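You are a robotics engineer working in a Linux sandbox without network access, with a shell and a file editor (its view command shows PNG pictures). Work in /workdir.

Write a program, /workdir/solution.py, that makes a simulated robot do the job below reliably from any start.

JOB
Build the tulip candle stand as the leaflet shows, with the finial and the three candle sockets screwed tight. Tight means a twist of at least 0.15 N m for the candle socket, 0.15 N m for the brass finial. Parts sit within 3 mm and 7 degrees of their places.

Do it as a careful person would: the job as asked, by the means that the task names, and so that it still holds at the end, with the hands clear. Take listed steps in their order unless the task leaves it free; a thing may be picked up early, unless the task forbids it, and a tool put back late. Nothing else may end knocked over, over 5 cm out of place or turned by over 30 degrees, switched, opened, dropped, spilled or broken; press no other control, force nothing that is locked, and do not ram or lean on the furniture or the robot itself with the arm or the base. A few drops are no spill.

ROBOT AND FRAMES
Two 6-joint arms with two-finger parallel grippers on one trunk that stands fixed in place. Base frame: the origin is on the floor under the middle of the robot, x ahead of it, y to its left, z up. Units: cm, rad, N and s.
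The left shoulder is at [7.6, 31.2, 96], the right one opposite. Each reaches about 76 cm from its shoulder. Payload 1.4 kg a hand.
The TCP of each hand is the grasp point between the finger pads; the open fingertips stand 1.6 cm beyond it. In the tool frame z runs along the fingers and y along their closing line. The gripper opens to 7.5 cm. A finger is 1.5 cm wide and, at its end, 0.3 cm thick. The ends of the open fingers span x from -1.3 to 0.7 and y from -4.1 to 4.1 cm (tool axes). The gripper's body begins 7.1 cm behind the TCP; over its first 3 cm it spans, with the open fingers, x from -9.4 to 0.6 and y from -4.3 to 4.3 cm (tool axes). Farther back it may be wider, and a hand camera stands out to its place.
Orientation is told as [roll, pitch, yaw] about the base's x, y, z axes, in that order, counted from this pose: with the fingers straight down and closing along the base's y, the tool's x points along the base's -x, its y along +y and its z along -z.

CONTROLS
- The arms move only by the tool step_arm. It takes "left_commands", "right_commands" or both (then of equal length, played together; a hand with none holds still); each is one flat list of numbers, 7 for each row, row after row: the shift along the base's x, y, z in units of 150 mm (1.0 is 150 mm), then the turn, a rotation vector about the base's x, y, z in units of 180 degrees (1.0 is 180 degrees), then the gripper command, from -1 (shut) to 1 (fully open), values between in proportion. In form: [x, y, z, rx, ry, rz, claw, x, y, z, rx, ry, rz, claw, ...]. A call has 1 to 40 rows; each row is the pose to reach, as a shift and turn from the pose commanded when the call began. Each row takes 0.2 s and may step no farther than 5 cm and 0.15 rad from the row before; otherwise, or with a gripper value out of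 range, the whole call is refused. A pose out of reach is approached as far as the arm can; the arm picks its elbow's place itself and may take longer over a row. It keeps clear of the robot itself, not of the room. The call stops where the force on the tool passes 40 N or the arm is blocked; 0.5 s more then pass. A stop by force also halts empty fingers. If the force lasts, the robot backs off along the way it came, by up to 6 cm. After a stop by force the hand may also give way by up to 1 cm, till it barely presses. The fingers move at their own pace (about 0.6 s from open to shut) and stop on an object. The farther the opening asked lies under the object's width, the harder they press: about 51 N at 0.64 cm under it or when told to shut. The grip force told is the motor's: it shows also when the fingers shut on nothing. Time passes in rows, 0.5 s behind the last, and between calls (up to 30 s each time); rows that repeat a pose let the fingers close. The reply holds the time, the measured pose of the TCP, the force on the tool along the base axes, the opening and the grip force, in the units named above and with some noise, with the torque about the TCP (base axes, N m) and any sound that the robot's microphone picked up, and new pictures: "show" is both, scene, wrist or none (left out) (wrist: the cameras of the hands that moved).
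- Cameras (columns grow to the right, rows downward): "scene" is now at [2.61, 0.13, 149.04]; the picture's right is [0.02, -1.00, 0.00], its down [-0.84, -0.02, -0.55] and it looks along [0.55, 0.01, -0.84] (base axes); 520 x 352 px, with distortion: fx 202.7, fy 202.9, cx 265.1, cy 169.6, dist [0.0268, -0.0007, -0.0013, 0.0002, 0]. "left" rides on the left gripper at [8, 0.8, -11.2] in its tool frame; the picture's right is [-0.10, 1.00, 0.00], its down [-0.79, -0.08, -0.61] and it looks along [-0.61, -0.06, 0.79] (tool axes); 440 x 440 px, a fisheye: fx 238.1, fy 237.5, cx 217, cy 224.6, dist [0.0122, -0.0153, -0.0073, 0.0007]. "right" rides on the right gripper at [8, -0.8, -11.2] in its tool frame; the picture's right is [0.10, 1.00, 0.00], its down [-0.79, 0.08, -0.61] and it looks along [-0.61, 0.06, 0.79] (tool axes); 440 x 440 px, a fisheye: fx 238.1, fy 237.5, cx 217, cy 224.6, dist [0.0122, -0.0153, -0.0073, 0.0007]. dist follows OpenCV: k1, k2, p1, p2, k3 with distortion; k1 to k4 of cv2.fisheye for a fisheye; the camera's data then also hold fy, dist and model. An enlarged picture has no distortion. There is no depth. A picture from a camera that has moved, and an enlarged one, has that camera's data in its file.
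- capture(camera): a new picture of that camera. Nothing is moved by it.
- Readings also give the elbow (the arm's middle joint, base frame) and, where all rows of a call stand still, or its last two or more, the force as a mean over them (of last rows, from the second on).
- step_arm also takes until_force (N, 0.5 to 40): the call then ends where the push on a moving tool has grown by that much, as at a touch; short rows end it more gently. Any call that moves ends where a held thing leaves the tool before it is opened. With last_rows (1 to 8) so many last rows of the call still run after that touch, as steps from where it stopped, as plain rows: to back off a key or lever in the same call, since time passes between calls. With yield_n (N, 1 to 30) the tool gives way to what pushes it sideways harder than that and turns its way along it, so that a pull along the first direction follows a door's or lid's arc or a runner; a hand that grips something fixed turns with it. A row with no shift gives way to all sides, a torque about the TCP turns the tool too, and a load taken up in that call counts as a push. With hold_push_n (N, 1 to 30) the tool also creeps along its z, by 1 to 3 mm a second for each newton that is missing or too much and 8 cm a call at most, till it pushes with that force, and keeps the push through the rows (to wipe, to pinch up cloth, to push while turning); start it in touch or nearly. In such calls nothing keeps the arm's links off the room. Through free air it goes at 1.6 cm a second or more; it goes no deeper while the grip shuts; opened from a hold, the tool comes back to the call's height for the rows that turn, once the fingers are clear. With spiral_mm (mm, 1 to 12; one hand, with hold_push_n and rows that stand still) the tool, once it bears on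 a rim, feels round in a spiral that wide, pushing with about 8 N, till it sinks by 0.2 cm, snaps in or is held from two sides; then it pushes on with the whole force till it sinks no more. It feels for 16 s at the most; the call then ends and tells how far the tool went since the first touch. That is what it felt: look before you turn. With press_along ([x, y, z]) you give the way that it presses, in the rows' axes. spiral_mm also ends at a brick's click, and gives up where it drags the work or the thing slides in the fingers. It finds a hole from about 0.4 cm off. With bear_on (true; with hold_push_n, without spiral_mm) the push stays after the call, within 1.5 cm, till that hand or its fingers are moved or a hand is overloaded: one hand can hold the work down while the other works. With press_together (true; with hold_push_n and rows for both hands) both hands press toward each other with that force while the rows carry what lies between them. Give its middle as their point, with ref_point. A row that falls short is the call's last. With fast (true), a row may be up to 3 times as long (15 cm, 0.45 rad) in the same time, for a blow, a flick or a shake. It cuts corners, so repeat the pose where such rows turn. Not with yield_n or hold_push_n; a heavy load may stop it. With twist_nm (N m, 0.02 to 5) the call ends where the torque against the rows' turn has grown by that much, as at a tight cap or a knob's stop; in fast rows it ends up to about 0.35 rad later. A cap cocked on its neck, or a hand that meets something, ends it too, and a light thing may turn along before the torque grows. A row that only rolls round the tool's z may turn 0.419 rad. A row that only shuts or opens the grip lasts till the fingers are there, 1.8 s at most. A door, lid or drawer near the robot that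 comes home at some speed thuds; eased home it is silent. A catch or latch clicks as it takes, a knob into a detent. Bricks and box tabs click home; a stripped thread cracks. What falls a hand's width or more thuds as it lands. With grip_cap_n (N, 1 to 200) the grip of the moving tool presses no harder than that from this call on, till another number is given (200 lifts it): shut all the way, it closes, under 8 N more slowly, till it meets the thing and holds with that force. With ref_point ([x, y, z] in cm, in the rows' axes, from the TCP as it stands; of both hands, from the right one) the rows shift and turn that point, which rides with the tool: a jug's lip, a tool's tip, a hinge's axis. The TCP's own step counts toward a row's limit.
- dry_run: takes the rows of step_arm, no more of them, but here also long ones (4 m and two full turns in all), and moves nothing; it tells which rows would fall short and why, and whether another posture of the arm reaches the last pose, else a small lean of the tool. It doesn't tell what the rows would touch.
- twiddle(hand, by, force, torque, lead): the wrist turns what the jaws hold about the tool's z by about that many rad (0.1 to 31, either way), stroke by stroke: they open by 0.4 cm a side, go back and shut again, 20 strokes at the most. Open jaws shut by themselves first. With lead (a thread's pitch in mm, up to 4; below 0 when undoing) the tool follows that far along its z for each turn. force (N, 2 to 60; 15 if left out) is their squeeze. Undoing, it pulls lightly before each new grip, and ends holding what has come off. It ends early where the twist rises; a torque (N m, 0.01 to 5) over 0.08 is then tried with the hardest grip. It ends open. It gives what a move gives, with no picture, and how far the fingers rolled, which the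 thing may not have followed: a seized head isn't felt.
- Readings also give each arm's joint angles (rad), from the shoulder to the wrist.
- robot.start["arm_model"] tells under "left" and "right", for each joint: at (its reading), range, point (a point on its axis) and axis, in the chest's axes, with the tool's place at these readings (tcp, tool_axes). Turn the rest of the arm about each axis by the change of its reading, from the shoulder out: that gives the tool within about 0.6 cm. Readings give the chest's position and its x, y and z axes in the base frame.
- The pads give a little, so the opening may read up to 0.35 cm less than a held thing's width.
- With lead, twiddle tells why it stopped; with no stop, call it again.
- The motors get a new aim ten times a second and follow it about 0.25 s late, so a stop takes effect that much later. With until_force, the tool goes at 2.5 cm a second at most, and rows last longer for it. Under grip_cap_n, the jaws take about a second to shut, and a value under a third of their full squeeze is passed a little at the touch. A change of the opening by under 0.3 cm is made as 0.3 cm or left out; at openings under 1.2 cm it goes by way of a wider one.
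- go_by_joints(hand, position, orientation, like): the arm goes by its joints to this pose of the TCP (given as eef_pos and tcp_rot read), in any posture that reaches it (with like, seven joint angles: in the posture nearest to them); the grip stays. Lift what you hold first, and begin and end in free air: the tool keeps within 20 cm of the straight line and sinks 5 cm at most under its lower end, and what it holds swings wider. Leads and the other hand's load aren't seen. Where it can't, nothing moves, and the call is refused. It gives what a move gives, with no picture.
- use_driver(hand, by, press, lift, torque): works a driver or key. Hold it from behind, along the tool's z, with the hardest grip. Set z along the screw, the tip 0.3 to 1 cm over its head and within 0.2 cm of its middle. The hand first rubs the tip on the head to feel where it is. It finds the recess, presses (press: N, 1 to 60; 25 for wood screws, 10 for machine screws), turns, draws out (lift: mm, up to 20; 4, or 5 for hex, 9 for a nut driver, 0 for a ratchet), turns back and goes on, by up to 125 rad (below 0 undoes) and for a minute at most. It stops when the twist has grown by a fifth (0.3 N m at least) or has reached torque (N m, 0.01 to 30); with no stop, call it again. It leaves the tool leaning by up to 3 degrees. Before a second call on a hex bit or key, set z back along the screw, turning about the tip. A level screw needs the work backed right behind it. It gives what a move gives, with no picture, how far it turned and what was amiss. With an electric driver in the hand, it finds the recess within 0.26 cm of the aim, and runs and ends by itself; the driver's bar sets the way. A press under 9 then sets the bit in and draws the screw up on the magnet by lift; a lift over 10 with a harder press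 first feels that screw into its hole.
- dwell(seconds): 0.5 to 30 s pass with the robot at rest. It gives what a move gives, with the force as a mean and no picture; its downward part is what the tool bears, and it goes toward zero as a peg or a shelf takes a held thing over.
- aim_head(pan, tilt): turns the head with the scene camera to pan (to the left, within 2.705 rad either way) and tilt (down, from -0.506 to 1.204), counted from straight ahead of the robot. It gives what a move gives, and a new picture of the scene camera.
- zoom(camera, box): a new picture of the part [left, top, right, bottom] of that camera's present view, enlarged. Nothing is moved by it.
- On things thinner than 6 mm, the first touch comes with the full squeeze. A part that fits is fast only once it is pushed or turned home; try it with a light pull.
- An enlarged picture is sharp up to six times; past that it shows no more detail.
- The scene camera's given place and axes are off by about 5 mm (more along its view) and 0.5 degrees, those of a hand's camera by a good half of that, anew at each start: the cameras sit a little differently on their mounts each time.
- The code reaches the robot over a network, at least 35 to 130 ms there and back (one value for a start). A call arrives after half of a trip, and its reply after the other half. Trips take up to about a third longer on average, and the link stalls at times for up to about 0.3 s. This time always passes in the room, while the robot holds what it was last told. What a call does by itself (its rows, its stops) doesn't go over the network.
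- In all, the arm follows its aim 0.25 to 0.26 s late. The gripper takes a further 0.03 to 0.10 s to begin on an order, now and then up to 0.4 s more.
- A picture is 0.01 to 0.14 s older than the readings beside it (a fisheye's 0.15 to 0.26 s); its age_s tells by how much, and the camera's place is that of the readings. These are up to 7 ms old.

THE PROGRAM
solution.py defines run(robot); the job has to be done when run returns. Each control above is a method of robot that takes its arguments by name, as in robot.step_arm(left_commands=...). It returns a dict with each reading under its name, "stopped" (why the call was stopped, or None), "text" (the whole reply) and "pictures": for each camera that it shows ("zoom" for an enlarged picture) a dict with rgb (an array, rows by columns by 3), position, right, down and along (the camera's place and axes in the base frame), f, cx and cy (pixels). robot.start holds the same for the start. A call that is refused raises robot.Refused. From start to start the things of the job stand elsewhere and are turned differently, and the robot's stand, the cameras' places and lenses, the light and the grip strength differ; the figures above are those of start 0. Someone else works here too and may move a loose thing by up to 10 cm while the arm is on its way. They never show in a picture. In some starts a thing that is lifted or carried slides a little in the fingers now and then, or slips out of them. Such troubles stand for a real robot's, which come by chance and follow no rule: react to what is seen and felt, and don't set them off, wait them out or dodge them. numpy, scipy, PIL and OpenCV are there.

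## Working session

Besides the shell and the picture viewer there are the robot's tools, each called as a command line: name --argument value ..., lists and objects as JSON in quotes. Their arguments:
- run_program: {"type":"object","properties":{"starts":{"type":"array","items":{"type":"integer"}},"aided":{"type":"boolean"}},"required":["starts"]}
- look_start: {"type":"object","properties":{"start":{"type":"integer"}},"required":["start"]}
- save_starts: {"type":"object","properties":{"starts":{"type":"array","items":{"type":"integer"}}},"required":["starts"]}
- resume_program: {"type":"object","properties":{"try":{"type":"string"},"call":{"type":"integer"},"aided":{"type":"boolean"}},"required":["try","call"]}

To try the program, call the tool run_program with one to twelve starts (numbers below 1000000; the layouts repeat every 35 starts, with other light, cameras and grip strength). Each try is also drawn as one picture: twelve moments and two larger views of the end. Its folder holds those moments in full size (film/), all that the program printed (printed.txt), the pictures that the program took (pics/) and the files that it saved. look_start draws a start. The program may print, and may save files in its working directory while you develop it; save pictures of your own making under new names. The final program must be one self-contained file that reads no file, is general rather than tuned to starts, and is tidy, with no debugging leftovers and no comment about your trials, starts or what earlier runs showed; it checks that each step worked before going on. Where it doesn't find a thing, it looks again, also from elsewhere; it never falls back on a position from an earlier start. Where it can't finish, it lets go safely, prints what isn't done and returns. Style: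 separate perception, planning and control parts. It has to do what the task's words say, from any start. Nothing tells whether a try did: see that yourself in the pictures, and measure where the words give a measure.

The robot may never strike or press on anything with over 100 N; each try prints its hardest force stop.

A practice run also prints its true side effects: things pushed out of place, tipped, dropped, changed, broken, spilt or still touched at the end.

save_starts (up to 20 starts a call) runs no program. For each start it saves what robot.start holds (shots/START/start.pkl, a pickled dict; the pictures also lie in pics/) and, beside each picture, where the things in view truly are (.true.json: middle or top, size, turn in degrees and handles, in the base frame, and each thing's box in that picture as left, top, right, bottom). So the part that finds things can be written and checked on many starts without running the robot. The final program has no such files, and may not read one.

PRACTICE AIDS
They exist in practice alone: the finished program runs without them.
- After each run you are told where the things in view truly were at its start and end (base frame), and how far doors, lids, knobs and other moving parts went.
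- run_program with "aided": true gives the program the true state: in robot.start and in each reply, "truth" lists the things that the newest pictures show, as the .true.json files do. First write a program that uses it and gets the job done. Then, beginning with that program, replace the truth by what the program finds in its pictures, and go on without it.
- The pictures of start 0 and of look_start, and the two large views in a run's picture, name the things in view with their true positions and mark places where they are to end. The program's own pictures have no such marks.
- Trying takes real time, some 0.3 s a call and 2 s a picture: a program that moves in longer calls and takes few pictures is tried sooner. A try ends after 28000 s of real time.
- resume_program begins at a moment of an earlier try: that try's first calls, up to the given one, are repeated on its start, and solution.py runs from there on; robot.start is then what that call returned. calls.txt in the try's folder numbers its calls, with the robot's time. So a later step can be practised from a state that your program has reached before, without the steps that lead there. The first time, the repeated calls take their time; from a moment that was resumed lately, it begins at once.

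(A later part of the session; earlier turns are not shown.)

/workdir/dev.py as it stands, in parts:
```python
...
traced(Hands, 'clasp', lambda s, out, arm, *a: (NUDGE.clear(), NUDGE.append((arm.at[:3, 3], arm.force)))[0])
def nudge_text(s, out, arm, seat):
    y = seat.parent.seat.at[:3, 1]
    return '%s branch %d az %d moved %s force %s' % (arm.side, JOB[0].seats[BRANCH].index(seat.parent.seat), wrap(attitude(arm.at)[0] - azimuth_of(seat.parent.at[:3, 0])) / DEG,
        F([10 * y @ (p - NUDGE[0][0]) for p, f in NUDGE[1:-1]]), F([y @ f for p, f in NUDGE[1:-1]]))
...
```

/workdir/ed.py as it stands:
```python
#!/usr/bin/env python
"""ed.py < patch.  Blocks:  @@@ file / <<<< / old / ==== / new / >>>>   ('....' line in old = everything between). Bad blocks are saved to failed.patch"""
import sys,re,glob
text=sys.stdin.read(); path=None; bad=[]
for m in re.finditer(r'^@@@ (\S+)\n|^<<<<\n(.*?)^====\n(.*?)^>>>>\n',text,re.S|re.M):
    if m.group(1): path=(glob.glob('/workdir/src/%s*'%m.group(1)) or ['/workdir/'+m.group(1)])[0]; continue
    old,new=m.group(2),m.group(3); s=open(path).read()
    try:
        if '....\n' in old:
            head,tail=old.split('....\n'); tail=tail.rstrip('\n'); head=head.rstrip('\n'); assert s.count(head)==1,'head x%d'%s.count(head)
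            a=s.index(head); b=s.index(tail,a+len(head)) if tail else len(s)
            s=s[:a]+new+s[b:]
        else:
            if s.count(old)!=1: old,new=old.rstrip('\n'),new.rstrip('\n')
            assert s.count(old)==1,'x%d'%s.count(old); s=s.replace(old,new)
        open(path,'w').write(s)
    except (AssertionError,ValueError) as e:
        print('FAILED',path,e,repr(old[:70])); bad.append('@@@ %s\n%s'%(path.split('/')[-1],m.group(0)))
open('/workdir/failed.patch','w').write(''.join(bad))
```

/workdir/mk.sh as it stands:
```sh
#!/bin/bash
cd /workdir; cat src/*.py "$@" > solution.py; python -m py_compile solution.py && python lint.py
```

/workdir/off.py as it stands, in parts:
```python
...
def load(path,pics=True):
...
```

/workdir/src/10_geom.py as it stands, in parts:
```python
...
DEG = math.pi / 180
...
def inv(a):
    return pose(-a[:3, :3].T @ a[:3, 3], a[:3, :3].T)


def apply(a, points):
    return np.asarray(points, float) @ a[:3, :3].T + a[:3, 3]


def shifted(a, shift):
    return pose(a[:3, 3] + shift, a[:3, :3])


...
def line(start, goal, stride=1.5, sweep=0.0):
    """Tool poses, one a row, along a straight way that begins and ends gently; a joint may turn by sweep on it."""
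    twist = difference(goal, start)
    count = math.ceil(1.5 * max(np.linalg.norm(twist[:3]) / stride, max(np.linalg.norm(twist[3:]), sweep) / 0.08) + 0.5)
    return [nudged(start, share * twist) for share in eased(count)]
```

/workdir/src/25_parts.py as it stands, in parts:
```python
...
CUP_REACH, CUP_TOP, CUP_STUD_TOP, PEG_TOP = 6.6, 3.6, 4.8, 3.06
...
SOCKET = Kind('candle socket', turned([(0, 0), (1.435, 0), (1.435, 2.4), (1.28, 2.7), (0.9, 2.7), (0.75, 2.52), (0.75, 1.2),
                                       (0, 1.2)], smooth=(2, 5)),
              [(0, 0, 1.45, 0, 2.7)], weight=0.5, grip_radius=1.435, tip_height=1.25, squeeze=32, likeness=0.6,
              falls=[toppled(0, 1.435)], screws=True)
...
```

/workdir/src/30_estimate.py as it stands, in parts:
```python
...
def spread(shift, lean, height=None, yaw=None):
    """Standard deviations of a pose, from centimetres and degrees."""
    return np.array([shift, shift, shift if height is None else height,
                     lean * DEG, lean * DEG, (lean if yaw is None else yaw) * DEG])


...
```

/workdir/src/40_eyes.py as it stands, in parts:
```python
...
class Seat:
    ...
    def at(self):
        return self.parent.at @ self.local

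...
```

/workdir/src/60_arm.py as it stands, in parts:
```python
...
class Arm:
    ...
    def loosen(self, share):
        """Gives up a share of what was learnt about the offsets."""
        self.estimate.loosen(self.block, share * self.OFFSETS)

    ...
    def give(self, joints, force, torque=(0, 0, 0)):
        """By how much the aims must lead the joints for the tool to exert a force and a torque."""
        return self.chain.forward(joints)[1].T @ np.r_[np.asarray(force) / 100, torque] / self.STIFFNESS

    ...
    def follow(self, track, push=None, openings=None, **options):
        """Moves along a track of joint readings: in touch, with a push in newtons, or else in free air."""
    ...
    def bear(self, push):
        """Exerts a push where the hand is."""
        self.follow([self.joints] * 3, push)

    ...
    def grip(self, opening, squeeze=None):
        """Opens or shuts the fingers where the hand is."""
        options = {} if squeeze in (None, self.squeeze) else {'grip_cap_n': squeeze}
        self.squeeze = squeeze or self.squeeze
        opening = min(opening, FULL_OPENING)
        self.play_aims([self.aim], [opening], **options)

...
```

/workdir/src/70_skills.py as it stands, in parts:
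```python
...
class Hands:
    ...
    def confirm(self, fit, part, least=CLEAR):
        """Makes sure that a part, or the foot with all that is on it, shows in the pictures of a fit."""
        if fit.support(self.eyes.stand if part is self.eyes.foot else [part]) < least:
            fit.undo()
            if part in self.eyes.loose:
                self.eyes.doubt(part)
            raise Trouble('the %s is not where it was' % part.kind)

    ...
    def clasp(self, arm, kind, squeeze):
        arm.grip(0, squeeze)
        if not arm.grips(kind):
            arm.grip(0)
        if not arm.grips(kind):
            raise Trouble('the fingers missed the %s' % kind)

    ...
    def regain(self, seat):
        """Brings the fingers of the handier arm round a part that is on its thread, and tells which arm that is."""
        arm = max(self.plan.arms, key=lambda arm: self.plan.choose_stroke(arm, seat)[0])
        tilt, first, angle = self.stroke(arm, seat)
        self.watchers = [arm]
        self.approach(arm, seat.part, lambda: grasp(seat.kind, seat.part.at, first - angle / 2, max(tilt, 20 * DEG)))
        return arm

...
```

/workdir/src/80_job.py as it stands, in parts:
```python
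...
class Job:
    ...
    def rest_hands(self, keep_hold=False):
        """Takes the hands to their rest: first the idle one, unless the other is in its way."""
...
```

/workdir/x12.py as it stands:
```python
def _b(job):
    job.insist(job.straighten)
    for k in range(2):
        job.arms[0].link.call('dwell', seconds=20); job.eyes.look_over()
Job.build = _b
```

```bash
cd /workdir; ls runs | tail -5; grep -n "straighten \(left\|right\)\|look_over" runs/027*/log.txt | cut -c1-400; grep -n "def regain" -A8 src/70_skills.py | head -3; sed -n 1,430p src/50_plan.py
```

```text
026_start28
026_start29
026_start30
026_start31
027_start140
4:    look_over skew [-4.4 -3.8 -4.2] foot [40.04 -2.09] -142.8 truth [-4, -3, -3] foot [39.7, -2.3] -113.0
10:    straighten left branch 0 az 88 moved [0.5 0.8 0.9 0.9 1.2 1.4 1.6 1.9 2.2 2.5 2.6 3.3 3.8 3.9 4.9 4.2] force [-4.6  1.  -1.6  2.1 -5.6 -3.3 -3.6 -3.4 -4.8 -4.6 -0.3 -4.1 -5.4 -5.1 -5.7 -0.2]
12:    look_over skew [-1.5 -4.  -4.4] foot [40.04 -2.1 ] -142.6 truth [-1, -3, -3] foot [39.7, -2.3] -113.0
18:    straighten left branch 2 az -131 moved [0.8 1.3 1.8 1.9 2.1 2.5 2.7 3.1 3.2 3.4 3.5 4.1 4.6 4.8 5.6 3.7] force [-3.9 -3.4 -3.3 -2.  -3.4 -2.8 -2.1 -2.7 -3.4 -4.7 -4.4 -4.8 -5.2 -2.8 -5.  -1.2]
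20:    look_over skew [-1.5 -3.8 -2.6] foot [40.03 -2.1 ] -142.6 truth [-2, -4, -2] foot [39.7, -2.3] -112.0
26:    straighten right branch 1 az 53 moved [0.7 0.8 1.1 1.2 1.3 1.7 1.7 1.9 2.  2.7 2.8 3.  3.1 3.3 3.5 3.8 3.9 4.3 4.5 2.9] force [-4.8 -1.7 -0.2 -1.4 -1.3 -7.7 -1.1 -3.4 -5.5 -9.1 -2.7 -6.1 -4.5 -1.8 -4.6 -8.  -8.2 -3.3 -4.8 -1.9]
28:    look_over skew [-1.3 -2.4 -2.6] foot [40.02 -2.1 ] -142.6 truth [-2, -3, -2] foot [39.7, -2.2] -112.0
34:    straighten left branch 2 az -132 moved [0.  0.7 0.8 1.1 1.2 1.5 1.6 1.6 1.9 1.8 2.2 1.5] force [-2.4 -2.1 -1.5 -1.5 -1.2 -1.9 -1.2 -1.1 -2.6 -3.9 -4.  -2.6]
36:    look_over skew [-1.4 -2.5 -1.9] foot [40.02 -2.11] -142.6 truth [-2, -3, -1] foot [39.7, -2.2] -112.0
42:    straighten right branch 1 az 53 moved [1.  0.8 1.  1.5 1.5 2.  2.  2.2 2.3 2.7 1.2] force [-3.6  0.3 -0.9 -6.3 -1.7 -5.6 -3.4 -5.5 -3.2 -2.2  1.8]
44:    look_over skew [-1.4 -2.  -2. ] foot [40.02 -2.11] -142.6 truth [-2, -2, -1] foot [39.7, -2.2] -112.0
50:    straighten right branch 1 az 52 moved [0.1 0.5 0.8 0.7 1.1 1.1 1.4 1.4 1.7 2.  1.1] force [-3.5 -4.3 -5.   0.2 -3.9 -4.  -5.4 -3.6 -1.1 -5.4 -1.6]
52:    look_over skew [-1.5 -1.7 -2. ] foot [40.02 -2.1 ] -142.5 truth [-2, -2, -1] foot [39.7, -2.2] -112.0
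54:    look_over skew [-1.6 -1.7 -1.9] foot [40.02 -2.1 ] -142.5 truth [-2, -2, -1] foot [39.7, -2.2] -112.0
317:    def regain(self, seat):
318-        """Brings the fingers of the handier arm round a part that is on its thread, and tells which arm that is."""
319-        arm = max(self.plan.arms, key=lambda arm: self.plan.choose_stroke(arm, seat)[0])

# =====================================================================================
# Planning: grasps, viewpoints and ways through free air
# =====================================================================================

AZIMUTHS = np.arange(-180, 180, 10) * DEG
TILTS = np.array([30, 35, 25, 40, 20, 45, 15, 10, 5, 0, -5]) * DEG
LOOSE_TOP = TRAY_FLOOR + GLASS.height

# Balls (along the link, across it, radius) that stand for the upper arm, the forearm and the wrist.
LINK_BALLS = ([(along, 0, 4.7) for along in np.linspace(4, 26, 6)],
              [(4, -4.5, 5.8), (10, -3, 4.2), (15, -3, 4.4), (20, -2, 4.3), (25, -0.3, 5.3)],
              [(2.8, 0.6, 4.4), (9.9, -2.7, 3.6), (5.9, 3.2, 3.6)])
# How far forward, sideways and up the plate that carries the arms and the head's post reach.
TRUNK = np.array([(16.0, 42.5, 86.2), (1.0, 4.0, 150.0)])


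def grasp(kind, at, azimuth, tilt):
    """The tool's pose that grips a part at a pose; azimuth and tilt are counted as if the part were set upright."""
    axes = turn_between(Z, at[:3, 2]) @ pointing(azimuth, tilt)
    ahead = np.cross(axes[:, 1], at[:3, 2])
    tip = apply(at, (kind.grip_at, 0, kind.tip_height + 1.1 * max(0.0, -math.sin(tilt))))
    return pose(tip - (0.56 * math.cos(tilt) - 0.4 * math.sin(tilt)) * ahead - axes @ FINGER_TIP, axes)


def holds(at, to_mount):
    """The tilts, the best first, and for each the azimuths, with which a part may be gripped to mount or else to move it."""
    if not is_lying(at):
        return [(tilt, AZIMUTHS) for tilt in TILTS]
    along = azimuth_of(at[:3, 2])
    if to_mount:
        return [(tilt * DEG, [along]) for tilt in (72, 80, 65, 90)]
    return [((lean + 90 * side) * DEG, [along + math.pi * (side < 0)]) for lean in (10, 0, 20, 30, -15) for side in (1, -1)]


def holding_at(part, seat, height, azimuth):
    """The tool's pose that holds its part a height above a seat."""
    there = seat.at @ pose(height * Z)
    if part.kind.round:
        there = there @ upright((0, 0, 0), azimuth - attitude(there @ inv(part.local))[0])
    return there @ inv(part.local)


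@lru_cache(maxsize=64)
def hand_balls(opening):
    """Balls (x, y, z, radius) in the tool's axes that stand for the fingers, the gripper and the camera."""
    balls = []
    for side in (1, -1):
        sections = (FINGER_SECTIONS + (0, opening / 2, 0)) * (1, side, 1)
        for near, far in zip(sections[:-1], sections[1:]):
            for share in (0, 0.33, 0.67):
                corners = near + share * (far - near)
                balls += [(*point, 0.05) for point in (*corners, (corners[0] + corners[1]) / 2, (corners[2] + corners[3]) / 2)]
        balls += [(x, side * (opening / 2 + 1.7), -6.2, 1.1) for x in (-0.3, -1.9, -3.5, -5.1)]
    balls += [(x, y, -9, 2.2) for x in (-7.6, -4.4, -1.2) for y in (-4, 0, 4)]
    balls += [(-9, y, -7.5, 0.7) for y in np.linspace(-4.2, 4.2, 7)]
    balls += [(-4.4, 0, z, 3.4) for z in (-13, -17)]
    balls += [(8.5, 0, -12, 2.3), (5, 0, -12.5, 1.3), (2, 0, -12.5, 1.3)]
    return np.array(balls)


def part_balls(kind):
    """Balls in the part's axes that stand for its underside and flanks."""
    return np.array([(x + radius * math.cos(a), y + radius * math.sin(a), z, 0.05) for x, y, radius, low, high in kind.bulk
                     for a in np.arange(8) * math.pi / 4 for z in (low, high)])


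def placed(balls, at):
    return np.c_[apply(at, balls[:, :3]), balls[:, 3]]


def apart(balls, others):
    """The gap between two sets of balls."""
    return float(np.min(cdist(balls[:, :3], others[:, :3]) - balls[:, 3:] - others[:, 3]))


class Posture:
    """Balls that stand for an arm at some joint readings: as the robot reckons them, and where they truly are."""

    def __init__(self, arm, joints, opening):
        tool, slope, points = arm.chain.forward(joints)
        links = []
        for start, end, balls in zip(points[1:], points[2:], map(np.array, LINK_BALLS)):
            along = unit(end - start)
            links.append(np.c_[start + balls[:, :2] @ (along, np.cross(slope[3:, 1], along)), balls[:, 2]])
        self.hand = placed(hand_balls(round(opening, 1)), tool)
        self.inner = np.vstack([[(*(arm.chain.base + height * Z), 5.2) for height in (-3, 1, 5)], links[0]])
        self.outer = np.vstack([*links[1:], self.hand])
        self.whole = np.vstack([self.inner, self.outer])
        self.at = arm.tool_at(joints)
        self.balls = placed(self.outer, self.at @ inv(tool))

    def freedom(self, others):
        """How far the arm is from where the robot would halt it: at its trunk, at itself or at postures of the other arm."""
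        points = np.c_[self.outer[:, 0], np.abs(self.outer[:, 1]), self.outer[:, 2]]
        trunk = np.min(box_gaps(points[:, None] - TRUNK) - self.outer[:, 3:])
        return min([trunk - 0.5, apart(self.hand, self.inner) - 0.5] + [apart(self.whole, o.whole) - 1.3 for o in others])


class Obstacles:
    """Things as upright cylinders, a floor, and the trays' rims."""

    def __init__(self, cylinders, layout, level, floor):
        self.cylinders = np.vstack(cylinders + [(0, 0, -1e3, 0, 0)])
        self.layout, self.level, self.floor = layout, level, floor

    def clearance(self, balls):
        beyond = np.stack([cdist(balls[:, :2], self.cylinders[:, :2]), np.abs(balls[:, 2:3] - self.cylinders[:, 2])], axis=2)
        things = box_gaps(beyond - self.cylinders[:, 3:]).min(axis=1)
        height = balls[:, 2] - self.level
        rims = box_gaps(np.c_[np.abs(self.layout.on_tray(balls)) - RIM_WIDTH / 2 + 0.2, height - RIM_TOP])
        return float(np.min(np.min([things, rims, height - self.floor], axis=0) - balls[:, 3]))


class Planner:
    """Chooses poses and ways from what the eyes know; it shuns tool poses in which there has been trouble."""

    def __init__(self, eyes, arms):
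        self.eyes, self.arms, self.setbacks = eyes, arms, []
        self.resting = {arm: Posture(arm, arm.chain.inverse(self.rest_pose(arm)), FULL_OPENING) for arm in arms}

    def other(self, arm):
        return self.arms[1] if arm is self.arms[0] else self.arms[0]

    def obstacles(self, without=(), floor=-np.inf):
        """All that is on the table but the parts named."""
        eyes = self.eyes
        cylinders = [part.kind.cylinders(part.at) for part in eyes.parts if part not in without]
        cylinders += [(*(holder + 0.9 * Z), 1.45, 0.9) for holder in eyes.holders]
        return Obstacles(cylinders, eyes.layout, eyes.level, floor)

    def around(self, seat, part):
        """What a hand that holds a part on a seat may run into; what lies right under the part is always cleared."""
        under = [other for other in self.eyes.stand if other.seat and np.linalg.norm((other.seat.at - seat.at)[:2, 3]) < 0.5]
        return self.obstacles([part, *under])

    @staticmethod
    def rest_pose(arm):
        return pose((22, 42 * arm.sign, 99), pointing(0.3 * arm.sign, 25 * DEG))

    @staticmethod
    def posture(arm, joints=None):
        return Posture(arm, arm.joints if joints is None else joints, max(arm.opening, arm.width))

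    def viewpoint(self, arm, point, turn=0.0, tilt=15 * DEG, back=11.0):
        """A pose, above all the parts, from which an arm's camera overlooks a point."""
        azimuth, room = self.bearing(arm, point) + turn, self.obstacles()
        for extra in sorted(range(-10, 25, 2), key=abs):
            at = pose(np.r_[point[:2], self.summit() + 5.5] - (back + extra) * heading(azimuth), pointing(azimuth, tilt))
            if self.ease(arm, [at], FULL_OPENING, room) > 0.25:
                return at
        raise NoWay('the %s arm has no viewpoint' % arm.side)

    def summit(self):
        """How high the stand reaches."""
        return max([self.eyes.level + STUD_TOP] + [part.at[2, 3] + part.kind.height for part in self.eyes.stand])

    def overhead(self, arm, tool, kind):
        """The tool's pose that grips a kind of part, lifted till it would clear any loose part or as far as there is room."""
        room, clear, height = self.obstacles(), self.eyes.level + LOOSE_TOP + 2.5 - tool[2, 3], kind.lift
        while height < clear and self.ease(arm, [shifted(tool, (height + 1) * Z)], kind.opening, room) > 0.05:
            height += 1
        return shifted(tool, height * Z)

    def hover(self, seat):
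        """The height above a seat at which a part is clear of the stand, wherever that may have been pushed."""
        return max(seat.entry + 1.8, self.summit() + 0.8 - seat.at[2, 3])

    def way_up(self, arm, height):
        """A track that lifts the tool by a height; where that is out of reach, it also draws back and tilts."""
        start, others = arm.at, [self.posture(self.other(arm))]
        back, least = -heading(attitude(start)[0]), min(0.0, self.posture(arm).freedom(others))
        for lift, slant in product((height, 0.7 * height, 0.4 * height), (0, 0.3, -0.2, 0.6, 1.0)):
            with suppress(NoWay):
                goal = nudged(start, np.r_[lift * (Z + slant * back), -0.25 * slant * start[:3, 1]])
                track = arm.track(line(start, goal, 0.8))
                if self.posture(arm, track[-1]).freedom(others) >= least:
                    return track
        return [arm.joints]

    def route(self, arm, goal):
        """A track of joint readings from where the arm is up, across and down to a goal.

        If it can, it crosses higher than any loose part reaches, as one may have been moved.
        """
        start, end = arm.at, arm.solve(goal)
        if arm.chain.room(end) < 0.03:
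            raise NoWay('the %s arm does not reach' % arm.side)
        room, others = self.obstacles([arm.held], floor=1.5), [self.posture(self.other(arm))]
        load = placed(part_balls(arm.held.kind), arm.held.local) if arm.held else np.zeros((0, 4))

        def gap_at(joints, across=True):
            posture = self.posture(arm, joints)
            balls = np.vstack([posture.balls, placed(load, posture.at)])
            above = max(0.9, balls[:, 2].min() - self.eyes.level - LOOSE_TOP + 1.8) if across else np.inf
            return min(room.clearance(balls), above, 0.6 + 2 * posture.freedom(others))

        def leg(at, joints, height, back):
            """The pose and the readings at the top of the way up from an end, and how narrow that way gets."""
            via = self.raised(arm, at, height, back)
            top, there = arm.solve(via, joints), gap_at(joints, False)
            if arm.chain.room(top) < 0.05:
                return via, top, -np.inf
            gaps = [gap_at(joints + share * (top - joints), False) for share in (0.25, 0.5, 0.75)]
            return via, top, min([gap for gap in gaps if gap < min(there, 2.0) - 0.3], default=np.inf)

        best = -np.inf, None
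        for back, rise in product((0, 5, -6, 10, 15), (0, 2, 4, 6, 8, 10, 12, 15, 18, 21, 24, 27)):
            height = min(start[2, 3], goal[2, 3]) + rise
            vias, tops, gaps = zip(leg(start, arm.joints, height, back), leg(goal, end, height, back))
            if min(gaps) > best[0] + 0.2:
                gap = min(*gaps, *map(gap_at, np.linspace(*tops, 14)))
                best = (gap, vias, *tops) if gap > best[0] + 0.2 else best
            if best[0] >= 2.3:
                break
        if best[0] < 0.6:
            raise NoWay('the %s arm has no free way' % arm.side)
        _, vias, first, last = best
        track = []
        if np.abs(difference(vias[0], start)).max() > 0.1:
            track += arm.track(line(start, vias[0], 2.5, np.abs(first - arm.joints).max()))
        way = np.linalg.norm(vias[1][:3, 3] - vias[0][:3, 3])
        count = math.ceil(1.5 * max(way / 3.5, np.abs(last - first).max() / 0.12) + 0.5)
        track += [first + share * (last - first) for share in eased(count)]
        if np.abs(difference(vias[1], goal)).max() > 0.1:
            track += arm.track(line(vias[1], goal, 2.0, np.abs(end - last).max()), last)
        return track

    @staticmethod
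    def raised(arm, at, height, back):
        """The pose lifted to a height and, where that is far up, drawn back toward the arm's base."""
        lift = max(0.0, height - at[2, 3])
        return shifted(at, lift * Z - back * unit((at[:3, 3] - arm.chain.base) * (1, 1, 0)))

    @staticmethod
    def bearing(arm, point):
        return azimuth_of(point - arm.chain.base)

    def ease(self, arm, poses, opening, room, lift=0.0):
        """How comfortable some tool poses are, up to a lift above them: 1 at best, under 0 when out of reach or of room."""
        joints, worst, others = None, 1.0, [self.resting[self.other(arm)]]
        for at, height in product(poses, np.linspace(0, lift, 1 + math.ceil(lift / 2.5))):
            joints = arm.solve(shifted(at, height * Z), joints)
            worst = min(worst, (arm.chain.room(joints) - 0.08) / 0.3)
            if worst < 0:
                return worst
            posture = Posture(arm, joints, opening)
            worst = min(worst, room.clearance(posture.balls) - 0.1, posture.freedom(others))
        return worst

    def way_to_watch(self, arm, point, work):
        """A track, or None, to where an idle arm's camera sees a point, across the view of the other arm at some work."""
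        worker, room, options = self.other(arm), self.obstacles(floor=2.0), []
        others = [self.posture(worker), self.posture(worker, worker.solve(work, worker.joints))]
        sight = azimuth_of(point - worker.camera.at[:3, 3])
        for turn in np.arange(-60, 61, 15) * DEG:
            azimuth = self.bearing(arm, point) + turn
            for distance, rise, tilt in ((24, 4, 45), (24, 8, 40), (28, 4, 45), (28, 10, 40), (32, 12, 40)):
                axes = pointing(azimuth, tilt * DEG)
                eye = point - distance * heading(azimuth) + rise * Z
                at = pose(eye - axes @ arm.camera.nominal[:3, 3], axes)
                joints = arm.solve(at)
                if arm.chain.room(joints) > 0.15:
                    posture = Posture(arm, joints, FULL_OPENING)
                    gap = min(room.clearance(posture.balls), 1.2 + posture.freedom(others))
                    cost = 0.08 * distance + 0.05 * rise + 0.2 * abs(turn) - 3 * abs(math.sin(azimuth - sight))
                    if gap > 2.0:
                        options.append((min(gap, 3.5) - cost - self.dread(at), at))
        for _, at in sorted(options, key=lambda option: -option[0])[:16]:
            with suppress(NoWay):
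                return self.route(arm, at)
        return None

    def dread(self, tool):
        """How much a tool pose is like those in which there has been trouble."""
        unlike = [difference(tool, other) * (0.25, 0.25, 0.08, 3, 3, 3) for other in self.setbacks]
        return 0.4 * sum(math.exp(-twist @ twist) for twist in unlike)

    def comfort(self, arm, tools, lift, opening, room, lead=0.0):
        """For each tool pose, how well an arm manages it and a lift from it; it likes to point a lead past its bearing."""
        scores = []
        for tool in tools:
            turn = wrap(attitude(tool)[0] - self.bearing(arm, tool[:3, 3]))
            ease = self.ease(arm, [tool], opening, room, lift) if abs(turn) < 1.75 else -1
            scores.append(ease - 0.2 * (turn - lead) ** 2 - self.dread(tool) if ease > 0 else -np.inf)
        return np.array(scores)

    def choose_hold(self, arm, part, at, seat):
        """A score, and the tilt and the azimuth with which an arm best takes a part from a pose, to a seat if there is one."""
        kind, room, best = part.kind, self.obstacles([part], floor=TRAY_FLOOR - 0.7), (-np.inf, None, None)
        for rank, (tilt, azimuths) in enumerate(holds(at, bool(seat))):
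            if best[0] > 1.95 - 0.1 * rank:
                break
            tools = [grasp(kind, at, azimuth, tilt) for azimuth in azimuths]
            scores = self.comfort(arm, tools, kind.lift, kind.opening, room) - 0.1 * rank
            if seat and np.isfinite(scores).any():
                tools = [grasp(kind, seat.at, a, tilt) for a in AZIMUTHS] if kind.round else seat.at @ inv(at) @ tools
                there = self.comfort(arm, tools, max(self.hover(seat), kind.lift), kind.opening, self.around(seat, part))
                scores += there.max() if kind.round else there
            if scores.max() > best[0]:
                best = scores.max(), tilt, azimuths[np.argmax(scores)]
        return best

    def choose_fetch(self, parts, seat=None):
        """The arm, the part, the tilt and the azimuth with which to take up one of some parts, or None; near ones go first."""
        pairs = sorted(((arm, part) for arm in self.arms for part in parts),
                       key=lambda pair: np.linalg.norm((pair[1].middle - pair[0].chain.base)[:2]))
        best = -np.inf, None
        for arm, part in pairs:
            score, tilt, azimuth = self.choose_hold(arm, part, part.at, seat)
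            if score > best[0]:
                best = score, (arm, part, tilt, azimuth)
            if best[0] > 0.9:
                break
        return best[1]

    def choose_azimuth(self, arm, seat):
        """The azimuth from which an arm best sets the part that it holds on a seat."""
        part = arm.held
        azimuths = AZIMUTHS if part.kind.round else AZIMUTHS[:1]
        tools = [holding_at(part, seat, 0, azimuth) for azimuth in azimuths]
        scores = self.comfort(arm, tools, self.hover(seat), part.kind.opening, self.around(seat, part), 0.7 * part.kind.screws)
        if part.kind.round and not np.isfinite(scores).any():
            raise Trouble('the %s cannot be set down as it is held' % part.kind)
        return azimuths[np.argmax(scores)]

    def choose_seat(self, seats):
        """The seat to fill next: the farthest, so that no hand has to reach over what is mounted."""
        arm = min(self.arms, key=lambda arm: min([np.linalg.norm(part.middle - arm.chain.base) for part in self.eyes.loose
                                                  if part.kind is seats[0].kind], default=0))
        return max(seats, key=lambda seat: np.linalg.norm(apply(seat.at, seat.kind.grip_point) - arm.chain.base))

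    def choose_spot(self, arm, seat=None):
        """A tool pose that puts the held part on a free place of a tray, from where it can be taken to a seat if one is given.

        The part is to rest as it did before; where that is out of reach, it is let go just above the tray as it hangs.
        """
        part, layout, floor = arm.held, self.eyes.layout, self.eyes.level + TRAY_FLOOR
        room, balls = self.obstacles([part], floor=TRAY_FLOOR - 0.7), placed(part_balls(part.kind), part.local)
        others = self.obstacles([part])
        resting = (part.rest if is_lying(part.rest) else np.eye(4)) @ inv(part.local)
        resting = rot(-Z * attitude(resting)[0]) @ resting[:3, :3]
        grid = list(product(range(-12, 13, 2), range(-10, 11, 2)))
        spots = np.array([(*(tray + offset), floor) for tray in layout.trays for offset in grid])
        options = []
        for spot in spots[layout.on_tray(spots) > part.kind.size + 2]:
            for turn in np.array([0, 45, -45, 80, -80]) * DEG:
                for rank, axes in enumerate([resting, pointing(0, 15 * DEG)][:1 if seat else 2]):
                    axes = rot(Z * (self.bearing(arm, spot) + turn)) @ axes
                    hull = balls[:, :3] @ axes.T
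                    tool = pose(spot - np.r_[hull.mean(axis=0)[:2], hull[:, 2].min()], axes)
                    cost = 0.02 * np.linalg.norm((spot - arm.chain.base)[:2]) + 0.2 * abs(turn) + 4 * rank
                    options.append((cost - min(others.clearance(placed(balls, tool)), 3), tool))
        for _, tool in sorted(options, key=lambda option: option[0]):
            if self.ease(arm, [tool], part.kind.opening, room, part.kind.lift) > 0.05 and (
                    not seat or any(self.choose_hold(hand, part, tool @ part.local, seat)[0] > 0.3 for hand in self.arms)):
                return tool
        raise Trouble('there is no good place for the %s' % part.kind)

    def site_cost(self, centres, yaws):
        """How awkward the cups are to reach, and how far they hang over the trays, when the foot stands at these places."""
        turns = yaws[:, None] + np.arange(3) * THIRD
        cups = centres[:, None] + (POCKET_RADIUS + CUP_REACH) * np.stack([np.cos(turns), np.sin(turns)], axis=2)
        cost = np.maximum(self.eyes.layout.on_tray(cups).max(axis=1) + 4.5, 0) ** 2
        for arm, easy in zip(self.arms, (48, 42)):
            reach = np.linalg.norm(cups - arm.chain.base[:2], axis=2)
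            cost = cost + np.maximum(reach.max(axis=1) - easy, 0) ** 2 + np.maximum(29 - reach.min(axis=1), 0) ** 2
        return cost

    def choose_tow(self):
        """The arm, and the foot's poses on the way, that bring it to a better place; None if it is good enough.

        Lifted a little by the end of a bracket, the foot swivels on its far edge and slides along that bracket.
        """
        foot, room_at = self.eyes.foot, self.eyes.layout.room
        centre, yaw = foot.at[:2, 3], azimuth_of(foot.at[:3, 0])
        now = self.site_cost(centre[None], np.array([yaw]))[0]
        margin = min(FOOT_RADIUS + 1.0, room_at(centre[None])[0] - 0.2)
        grid = np.meshgrid(yaw + np.arange(3) * THIRD, np.arange(-70, 71, 7) * DEG, np.arange(0, 24), np.arange(-49, 50, 7) * DEG)
        start, first, distance, second = (axis.ravel() for axis in grid)

        def place(index, shares):
            along = lambda angle: np.stack([np.cos(angle), np.sin(angle)], axis=-1)
            angle = start[index] + shares[0] * first[index]
            heel = centre - FOOT_HEEL * along(start[index]) + shares[1] * distance[index, None] * along(angle)
            angle = angle + shares[2] * second[index]
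            return heel + FOOT_HEEL * along(angle), angle

        stages = [np.clip(t - np.arange(3), 0, 1) for t in np.linspace(0, 3, 19)]
        cost = self.site_cost(*place(slice(None), (1, 1, 1))) + 4 * (first ** 2 + second ** 2) + 0.1 * distance
        for shares in stages:
            cost[room_at(place(slice(None), shares)[0]) < margin] = np.inf
        cost[np.cos(start) > 0.3] = np.inf
        level = foot.at[2, 3]
        room = self.obstacles([foot])
        for index in np.argsort(cost)[:400]:
            if cost[index] > 0.7 * now - 8:
                break
            poses = [upright((*xy, level), angle) for xy, angle in (place(index, shares) for shares in stages)]
            for arm in sorted(self.arms, key=lambda arm: -heading(start[index]) @ unit(arm.chain.base - foot.at[:3, 3])):
                for tilt in (35 * DEG, 45 * DEG, 55 * DEG):
                    tools = [grasp(FOOT, at, azimuth_of(at[:3, 0]) + math.pi, tilt) for at in poses]
                    way = [shifted(tools[0], 4 * Z), *tools[::3], shifted(tools[-1], 4 * Z)]
                    if self.ease(arm, way, FOOT.opening, room) > 0.3:
                        return arm, tilt, poses
        return None

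    def free_to_turn(self, arm, kind, tools, room):
        return [self.ease(arm, [tool], kind.opening, room, 1.2) > 0.1 for tool in tools]

    def first_stroke(self, arm, seat):
        """How far an arm can turn the part that it holds on a seat clockwise."""
        angles = np.arange(1, 19) * 10 * DEG
        tools = [turned_about(arm.at, seat.at[:3, 3], -angle) for angle in angles]
        return angles[max(0, [*self.free_to_turn(arm, seat.kind, tools, self.around(seat, arm.held)), False].index(False) - 1)]

    def choose_stroke(self, arm, seat):
        """A score, the tilt, the first azimuth and the angle of the best strokes by which an arm can screw a part in."""
        kind, room, best = seat.kind, self.around(seat, seat.part), (-np.inf, None, None, None)
        turns = self.bearing(arm, seat.at[:3, 3]) + np.arange(90, -91, -10) * DEG
        for tilt in np.arange(5, 41, 5) * DEG:
            if best[0] > math.pi - tilt:
                break
            first = 0
            for last, free in enumerate(self.free_to_turn(arm, kind, [grasp(kind, seat.at, a, tilt) for a in turns], room)):
                first = first if free else last + 1
                if last > first + 2 and turns[first] - turns[last] - tilt > best[0]:
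                    best = turns[first] - turns[last] - tilt, tilt, turns[first], turns[first] - turns[last]
        return best
```

```bash
cd /workdir; cat > /tmp/p.txt <<'EOF'
@@@ 70
<<<<
TOUCH, MOST_NUDGE, BUMP = 3.5, 7, 13
====
TOUCH, MOST_NUDGE, BUMP = 3.5, 9, 13
>>>>
<<<<
    def straighten(self, arm, seat):
....
        arm.bear(0 * Z)
        arm.grip(SOCKET.opening)
====
    def straighten(self, arm, seat, skew, beyond):
        """Grips a socket, and leads it sideways with a growing push to undo the skew of its branch.

        The hand goes a length beyond that, as the joints, the pads and the branch give.
        """
        branch, hold = seat.parent, apply(inv(arm.at), apply(seat.part.at, SOCKET.grip_point)) * (1, 0, 1)
        way, length = -np.sign(skew) * branch.seat.at[:3, 1], abs(skew) * CUP_REACH + beyond
        self.clasp(arm, SOCKET, SOCKET.squeeze)
        start = arm.at
        track = arm.track(line(start, shifted(start, length * way), 0.1))
        branch.loosen(spread(0, 0, 0, 3))
        for push in np.arange(0, MOST_NUDGE, 0.35):
            arm.follow(track[-1:] if push else track, push * way)
            if way @ (apply(arm.at, hold) - apply(start, hold)) > length - 0.03:
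                break
>>>>
@@@ 80
<<<<
        for count in range(6):
....
    def prepare(self):
====
        seats, beyond = [seat for seat in self.seats[SOCKET] if seat.done], 0.2
        self.look_over()
        for count in range(6):
            seat = max(seats, key=lambda seat: abs(seat.parent.skew))
            skew = seat.parent.skew
            if abs(skew) < (0.6 + 0.15 * count) * DEG:
                return
            self.hands.straighten(self.hands.regain(seat), seat, skew, beyond)
            self.look_over()
            beyond = np.clip(beyond + 0.7 * np.sign(skew) * seat.parent.skew * CUP_REACH, 0.1, 0.4)

    def look_over(self):
        self.rest_hands()
        self.hands.confirm(self.eyes.look_over(), self.eyes.foot)

>>>>
EOF
./ed.py < /tmp/p.txt; sed -i 's/def nudge_text(s, out, arm, seat):/def nudge_text(s, out, arm, seat, skew, beyond):/; s/return .%s branch %d az %d moved %s force %s. % (arm.side,/return "%.1f+%.1f %s branch %d az %d moved %s force %s" % (abs(skew) * 66, beyond * 10, arm.side,/' dev.py; ./mk.sh dev.py x12.py; grep -n "def straighten" -A22 src/70_skills.py src/80_job.py
```

```text
unused globals ['COUNT', 'REC', 'os', 'things', 'time']
unused members ['np', 'persistent_id']
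unknown attrs ['apply', 'as_euler', 'as_matrix', 'as_rotvec', 'default_rng', 'equations', 'from_euler', 'from_matrix', 'from_rotvec', 'fromarray', 'laplace', 'uniform']
long lines 23
src/70_skills.py:353:    def straighten(self, arm, seat, skew, beyond):
src/70_skills.py-354-        """Grips a socket, and leads it sideways with a growing push to undo the skew of its branch.
src/70_skills.py-355-
src/70_skills.py-356-        The hand goes a length beyond that, as the joints, the pads and the branch give.
src/70_skills.py-357-        """
src/70_skills.py-358-        branch, hold = seat.parent, apply(inv(arm.at), apply(seat.part.at, SOCKET.grip_point)) * (1, 0, 1)
src/70_skills.py-359-        way, length = -np.sign(skew) * branch.seat.at[:3, 1], abs(skew) * CUP_REACH + beyond
src/70_skills.py-360-        self.clasp(arm, SOCKET, SOCKET.squeeze)
src/70_skills.py-361-        start = arm.at
src/70_skills.py-362-        track = arm.track(line(start, shifted(start, length * way), 0.1))
src/70_skills.py-363-        branch.loosen(spread(0, 0, 0, 3))
src/70_skills.py-364-        for push in np.arange(0, MOST_NUDGE, 0.35):
src/70_skills.py-365-            arm.follow(track[-1:] if push else track, push * way)
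src/70_skills.py-366-            if way @ (apply(arm.at, hold) - apply(start, hold)) > length - 0.03:
src/70_skills.py-367-                break
src/70_skills.py-368-        arm.bear(0 * Z)
src/70_skills.py-369-        arm.grip(SOCKET.opening)
src/70_skills.py-370-        branch.put(branch.parent, branch.local @ upright((0, 0, 0), -branch.skew), spread(0.02, 0.2, 0.02, 3))
src/70_skills.py-371-        self.withdraw(arm, SOCKET.lift)
src/70_skills.py-372-
src/70_skills.py-373-    def put_down(self, arm, seat=None):
src/70_skills.py-374-        """Sets the held part on a free place, which is handy for a seat if one is given, and lets it go."""
src/70_skills.py-375-        part, tool = arm.held, self.plan.choose_spot(arm, seat)
--
src/80_job.py:160:    def straighten(self):
src/80_job.py-161-        """Sets the branches in line again that the tightening of their sockets has turned in their pockets."""
src/80_job.py-162-        seats, beyond = [seat for seat in self.seats[SOCKET] if seat.done], 0.2
src/80_job.py-163-        self.look_over()
src/80_job.py-164-        for count in range(6):
src/80_job.py-165-            seat = max(seats, key=lambda seat: abs(seat.parent.skew))
src/80_job.py-166-            skew = seat.parent.skew
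src/80_job.py-167-            if abs(skew) < (0.6 + 0.15 * count) * DEG:
src/80_job.py-168-                return
src/80_job.py-169-            self.hands.straighten(self.hands.regain(seat), seat, skew, beyond)
src/80_job.py-170-            self.look_over()
src/80_job.py-171-            beyond = np.clip(beyond + 0.7 * np.sign(skew) * seat.parent.skew * CUP_REACH, 0.1, 0.4)
src/80_job.py-172-
src/80_job.py-173-    def look_over(self):
src/80_job.py-174-        self.rest_hands()
src/80_job.py-175-        self.hands.confirm(self.eyes.look_over(), self.eyes.foot)
src/80_job.py-176-
src/80_job.py-177-    def prepare(self):
src/80_job.py-178-        self.insist(self.look_round)
src/80_job.py-179-        for arm, tray in zip(self.arms, self.eyes.layout.trays):
src/80_job.py-180-            self.insist(self.calibrate, arm, tray)
src/80_job.py-181-        self.insist(self.place_foot)
src/80_job.py-182-
```

resume_program --try "025_start140" --call 785 --aided true

```text
start 140: the program ran to its end; ended at 1969 s after 139 calls; force stops 0; side effects: none; picture: runs/028_start140/film.png
truly, at the start (base frame, cm): candle stand foot middle [48.1, 2.4, 81.9], turned -118.0 degrees; wax pan middle [37.9, -23.5, 75.1], turned -93.0 degrees; short candle middle [36.4, 26.9, 77.7], turned -92.0 degrees; red tulip glass middle [37.4, -32.8, 79.1], turned -93.0 degrees; brass branch middle [53.9, 35.2, 77.0], turned -92.0 degrees; brass branch middle [45.3, 35.6, 77.0], turned -92.0 degrees; wax pan middle [46.5, -24.0, 75.1], turned -93.0 degrees; short candle middle [45.0, 26.5, 77.7], turned -92.0 degrees; red tulip glass middle [54.6, -33.7, 79.1], turned -93.0 degrees; red tulip glass middle [46.0, -33.3, 79.1], turned -93.0 degrees; wax pan middle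 [55.1, -24.4, 75.1], turned -93.0 degrees; short candle middle [53.6, 26.2, 77.7], turned -92.0 degrees; brass branch middle [36.7, 35.9, 77.0], turned -92.0 degrees; locking disc middle [47.7, 19.9, 75.1], turned -92.0 degrees; candle socket middle [38.3, -15.8, 75.9], turned -93.0 degrees; candle socket middle [46.9, -16.3, 75.9], turned -93.0 degrees
truly, at the end (base frame, cm): candle stand foot middle [39.7, -2.2, 81.9], turned -112.0 degrees; wax pan middle [38.4, 6.1, 88.6], turned -45.0 degrees; short candle middle [36.4, 26.9, 77.7], turned -92.0 degrees; red tulip glass middle [37.4, -32.8, 79.1], turned -93.0 degrees; brass branch middle [38.8, 3.0, 86.9], turned 98.0 degrees; brass branch middle [35.5, -5.4, 86.9], turned -143.0 degrees; wax pan middle [47.4, -5.3, 88.6], turned -65.0 degrees; short candle middle [45.0, 26.5, 77.7], turned -92.0 degrees; red tulip glass middle [54.6, -33.7, 79.1], turned -93.0 degrees; red tulip glass middle [46.0, -33.3, 79.1], turned -93.0 degrees; wax pan middle [32.9, -7.3, 88.6], turned -40.0 degrees; short candle middle [53.6, 26.2, 77.7], turned -92.0 degrees; brass branch middle [44.5, -4.1, 86.9], turned -22.0 degrees; locking disc middle [39.5, -2.2, 88.1], turned -124.0 degrees; candle socket middle [38.3, 6.1, 89.6], turned -34.0 degrees; candle socket middle [47.4, -5.3, 89.6], turned -61.0 degrees
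Not done: 3 x candle, 3 x glass
clock 1968.7
```

```bash
cd /workdir; grep -n "straighten [0-9]\|look_over\|Trouble" runs/028*/log.txt | cut -c1-420
```

```text
4:    look_over skew [-4.5 -3.8 -4.2] foot [40.04 -2.09] -142.8 truth [-4, -3, -3] foot [39.7, -2.3] -113.0
10:    straighten 5.2+2.0 left branch 0 az 89 moved [0.8 1.1 1.2 1.6 1.7 2.  2.1 2.1 2.5 3.1 3.4 4.1 4.4 5.3 6.  6.9 6. ] force [-3.6 -5.7 -3.6 -1.9 -4.2 -3.8 -3.9 -4.2 -2.3 -6.2 -2.7 -3.9 -5.4 -6.1 -5.1 -5.9 -1.3]
12:    look_over skew [-0.3 -3.9 -4.4] foot [40.05 -2.11] -142.6 truth [-1, -4, -4] foot [39.7, -2.3] -112.0
18:    straighten 5.0+2.2 left branch 2 az -132 moved [1.1 1.4 2.2 2.3 2.7 2.9 3.1 3.3 3.7 3.9 4.2 4.9 5.1 5.6 6.1 6.6 6.7 7.  4.6] force [-3.  -4.4 -4.  -4.  -5.5 -4.6 -3.7 -4.4 -4.5 -4.7 -3.5 -3.4 -4.7 -5.  -4.7 -5.  -5.7 -5.7 -1.7]
20:    look_over skew [-0.4 -3.9 -1.5] foot [40.03 -2.11] -142.5 truth [-1, -4, -1] foot [39.7, -2.3] -112.0
26:    straighten 4.5+3.5 right branch 1 az 52 moved [0.8 1.2 1.5 1.6 1.9 1.9 2.1 2.3 2.5 2.8 3.  3.2 3.6 3.7 4.2 4.4 4.6 4.8 5.1 5.6 6.3 6.8 7.4 7.6 8.3 6.3] force [-3.8 -1.9  0.2 -2.3 -1.2 -3.6 -3.6 -5.2 -4.2 -1.5 -5.7 -7.1 -4.7 -4.9 -8.4 -6.5 -6.5 -6.3 -4.3 -8.8 -5.3 -5.2 -7.4 -6.4 -6.9  1.6]
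28:    look_over skew [-0.3  0.2 -1.7] foot [40.03 -2.09] -142.3 truth [-1, 0, -1] foot [39.7, -2.2] -112.0
34:    straighten 2.0+3.3 left branch 2 az -133 moved [0.6 1.5 1.7 1.9 2.  2.  2.1 2.4 2.7 3.  3.1 3.5 4.  4.3 4.4 5.1 2.9] force [-2.6 -4.3 -1.6 -1.3 -3.4 -3.3 -3.9 -3.8 -3.2 -1.  -2.3 -5.4 -5.1 -4.4 -4.4 -3.2  0.8]
36:    look_over skew [-0.4  0.  -0.3] foot [40.02 -2.08] -142.2 truth [-1, 0, 0] foot [39.7, -2.2] -112.0
38:    look_over skew [-0.5 -0.  -0.3] foot [40.02 -2.09] -142.2 truth [-1, 0, 0] foot [39.7, -2.2] -112.0
40:    look_over skew [-0.5 -0.  -0.3] foot [40.02 -2.09] -142.2 truth [-1, 0, 0] foot [39.7, -2.2] -112.0
```

```bash
cd /workdir
for r in runs/025_start*; do echo $r; awk '/^STEP/{s=$2} s ~ /^glass/ && /inspect miss/{a[s]=a[s] "\n      " $0} END{for(k in a){n=split(a[k],b,"\n"); print "  " k, b[n-1], b[n]}}' $r/log.txt | sed 's/inspect miss//g; s/sd \[[^]]*\]//g; s/  */ /g' | sort; done 2>/dev/null | head -60; cat a43.py | head -40
```

```text
runs/025_start112
 glass1 [ 0.6 -0.8 -0.5 0.4 0.4 0. ] [ 0.8 -0.6 0.3 0.2 -0.3 0. ] 
 glass2 [ 0.6 0.5 -1.3 0. -0.1 0. ] [ 0.9 1.3 -0.3 0.5 -0. 0. ] 
 glass3 [-1.2 -0.8 0. 0.7 -0.6 0. ] [-1.4 -0.7 0.5 0.4 -0.4 0. ] 
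runs/025_start113
 glass1 [-0.5 -0.3 -0.1 0.6 -0.3 0. ] [-0.2 -0.3 0.1 0.5 -0.4 0. ] 
 glass2 [ 0.2 1.1 -1. -0.8 0.1 0. ] [ 0.8 1.5 -0.3 -0.4 -0. 0. ] 
 glass3 [-0.7 0.2 -0.7 0.1 0.4 0. ] [-0.6 -0. -0.9 -0.3 0.5 0. ] 
runs/025_start140
 glass1 [ 0.5 -0.9 -0.9 -0.6 -0.6 0. ] [ 0.5 0. -0.2 -0.7 -0.2 0. ] 
 glass2 [ 1.1 1.6 -0.3 0.9 0.6 0. ] [ 1.1 1.4 -0.3 0.4 -0.5 0. ] 
 glass3 [-0.2 0.5 -0.2 -0.6 -0.2 0. ] [-0.9 0.4 -0.3 -0.5 0. 0. ] 
runs/025_start141
 glass1 [ 1.3 0.1 -0.7 -0.8 -0.8 0. ] [ 1.4 0.6 -0. -0.4 -0.8 0. ] 
 glass2 [ 1. -1.1 -0.7 -0.6 0.5 0. ] [ 0.6 -1.2 0. -0.8 -0. 0. ] 
 glass3 [ 0. 0.8 -0.8 -0.2 -0.3 0. ] [-0.5 0.6 0.2 0.2 0.6 0. ] 
runs/025_start144
 glass1 [ 0.8 -0.8 -1.2 -0.2 -0.3 0. ] [ 0.8 -0.2 -0.3 -0. -0.3 0. ] 
 glass2 [ 1.2 0.8 -0.5 0.1 0.6 0. ] [ 0.9 0.9 -0.1 0.5 -0.4 0. ] 
 glass3 [-0.8 0.4 -0.9 -0.2 -0. 0. ] [-1.1 0.2 -0.8 -0.6 0.6 0. ] 
runs/025_start145
 glass1 [ 1.4 -1.6 -0.3 -0.1 -0.3 0. ] [ 1. -1.2 -0.5 -0.1 0.2 0. ] 
 glass2 [-0. -0.5 -0.4 -0.6 1.2 0. ] [ 0.9 0.8 -0.2 0.5 -0.4 0. ] 
 glass3 [ 0.2 0.4 -0.3 0.6 0.4 0. ] [ 0.2 0.5 -0.8 -1. 0.4 0. ] 
runs/025_start147
 glass1 [ 0.4 -0. 0.5 -0.1 0.4 0. ] [ 1.5 0.3 0.7 0.4 -0.4 0. ] 
 glass2 [ 0.4 -0.5 -0.6 0.6 -0.5 0. ] [ 0.7 -0.4 -1. -0.2 0.6 0. ] 
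 glass3 [ 0.3 1.3 -0.1 0. -0.5 0. ] [0.1 1.2 0. 0.2 0.3 0. ] 
runs/025_start148
 glass1 [ 0.1 -0.4 -0.3 0.5 -0.3 0. ] [ 0.3 0.3 -0.6 -0.4 0.3 0. ] 
 glass2 [ 0.4 1.1 -0.1 -0.6 -0.3 0. ] [ 0.8 0.9 0.3 -0.1 -1. 0. ] 
 glass3 [ 0.1 0.1 -0.5 0.5 0.4 0. ] [-0.1 -0. -0.6 -0.1 -0.2 0. ] 
runs/025_start151
 glass1 [0.8 0.5 0.4 1. 0. 0. ] [ 1.1 0.7 0.1 0.4 -0.4 0. ] 
 glass2 [ 0.6 -1.1 -0.5 -0.6 0.3 0. ] [ 0.2 -0.7 -0.6 -0. 0.2 0. ] 
 glass3 [-0.8 0.1 -0.3 -0.1 0. 0. ] [-0.8 -0.3 -0.5 0.6 0.1 0. ] 
runs/025_start154
 glass1 [-0.1 -0.3 0.2 0.3 -0.7 0. ] [ 0.4 -0.3 -0.3 -0.5 0.2 0. ] 
 glass2 [ 1.3 0.4 -1.1 0.7 0. 0. ] [ 1.4 0.3 -0.3 1.1 -0.4 0. ] 
 glass3 [-0.6 -0.4 -0.7 -0.3 0.3 0. ] [-0.6 -0.2 -0.8 -0.8 0.3 0. ] 
runs/025_start158
 glass1 [ 0.5 -0.2 -0.3 0.3 -0. 0. ] [ 1.1 0.9 -0.5 0. -1. 0. ] 
 glass2 [ 0.2 -0.4 -0.8 0. -1. 0. ] [ 0.5 -0.3 -0.6 -0.6 0.4 0. ] 
 glass3 [-0.2 1.3 -0.4 -0.6 0.4 0. ] [-0.7 0.5 -0.7 -0. 0.8 0. ] 
runs/025_start159
 glass1 [ 0.1 -0.1 -0.6 -0.5 0.5 0. ] [ 0.9 0.1 -0.2 -0.6 -0.8 0. ] 
 glass2 [ 0.2 -1.8 -0.5 0.4 0.1 0. ] [ 0. -1.9 -0.6 0.2 0.3 0. ] 
 glass3 [-0.4 -0.1 -0.2 0. 0.2 0. ] [-0.4 0.3 -0.2 0.8 0.5 0. ] 
"how well do recorded pictures tell the branches' skew?"
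import sys,off,numpy as np
off.boot(('dev.py',)); QUIET[0]=True
def dec(d): d=dict(d); d['rgb']=cv2.imdecode(np.frombuffer(d['rgb'],np.uint8),1); return d
for run in sys.argv[2:]:
    R=off.load('runs/%s/rec.pkl'%run,False)
    class Rb: pass
    rb=Rb(); rb.n=0
    job=restore(rb,'runs/%s/ck_%s.pkl'%(run,sys.argv[1])); e=job.eyes
    seats=job.seats[BRANCH]; skew=lambda: np.array([s.miss(s.part)[5]/DEG for s in seats])
    i=next(i for i in range(rb.n,len(R)) if R[i][0]=='zoom' and R[i][1]['camera']=='scene')
    for k in range(rb.n,i+1):
        for a in job.arms: a.read(R[k][2])
    T=R[i][2]['truth']; foot=[t for t in T if 'foot' in t['name']][0]
    tr=[min((t for t in T if t['name']=='brass branch'),key=lambda t:np.linalg.norm(np.array(t['centre'])-s.part.middle)) for s in seats]
    print(run,'truth',[round((t['yaw']-foot['yaw']-90+60)%120-60) for t in tr],'filter',skew(),end=' ')
    for s in seats: s.part.loosen(spread(0.02,0.1,0.01,3))
    e.foot.loosen(spread(0.2,0,0,1.5))
    pic=e.picture(None,dec(R[i][2]['pictures']['zoom']))
    fit=e.fit([pic],e.stand)
    print('head',skew(),'sd',np.array([s.part.doubt(e.foot)[5]/DEG for s in seats]),'sup %.2f'%fit.support([e.foot]),'f',pic.focal[0])
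    Image.fromarray(np.ascontiguousarray(overlay(fit,pic,2.0))).save('v/skew_%s.png'%run)
```

```bash
cd /workdir; cat > a44.py <<'EOF'
"socket yaw against its branch over time"
import sys,off,numpy as np
for run in sys.argv[1:]:
    R=off.load('runs/%s/rec.pkl'%run,False); last=None
    for i,(n,kw,r) in enumerate(R):
        T=r.get('truth') or []
        br=[t for t in T if t['name']=='brass branch' and 86<t['centre'][2]<87.2]; so=[t for t in T if t['name']=='candle socket' and t['centre'][2]>89]
        if br and so and n=='zoom' and kw['camera']=='scene':
            out=[]
            for s in sorted(so,key=lambda s:s['centre'][1]):
                b=min(br,key=lambda t:np.linalg.norm(np.array(t['centre'])-s['centre'])); out.append((s['centre'][2],round((s['yaw']-b['yaw'])%360)))
            print(i,out)
EOF
python a44.py 028_start140
```

```text
2 [(89.6, 322), (89.7, 228)]
35 [(89.6, 322), (89.6, 228)]
67 [(89.6, 322), (89.6, 227)]
105 [(89.6, 321), (89.6, 228)]
135 [(89.6, 321), (89.6, 228)]
137 [(89.6, 321), (89.6, 228)]
139 [(89.6, 321), (89.6, 228)]
```

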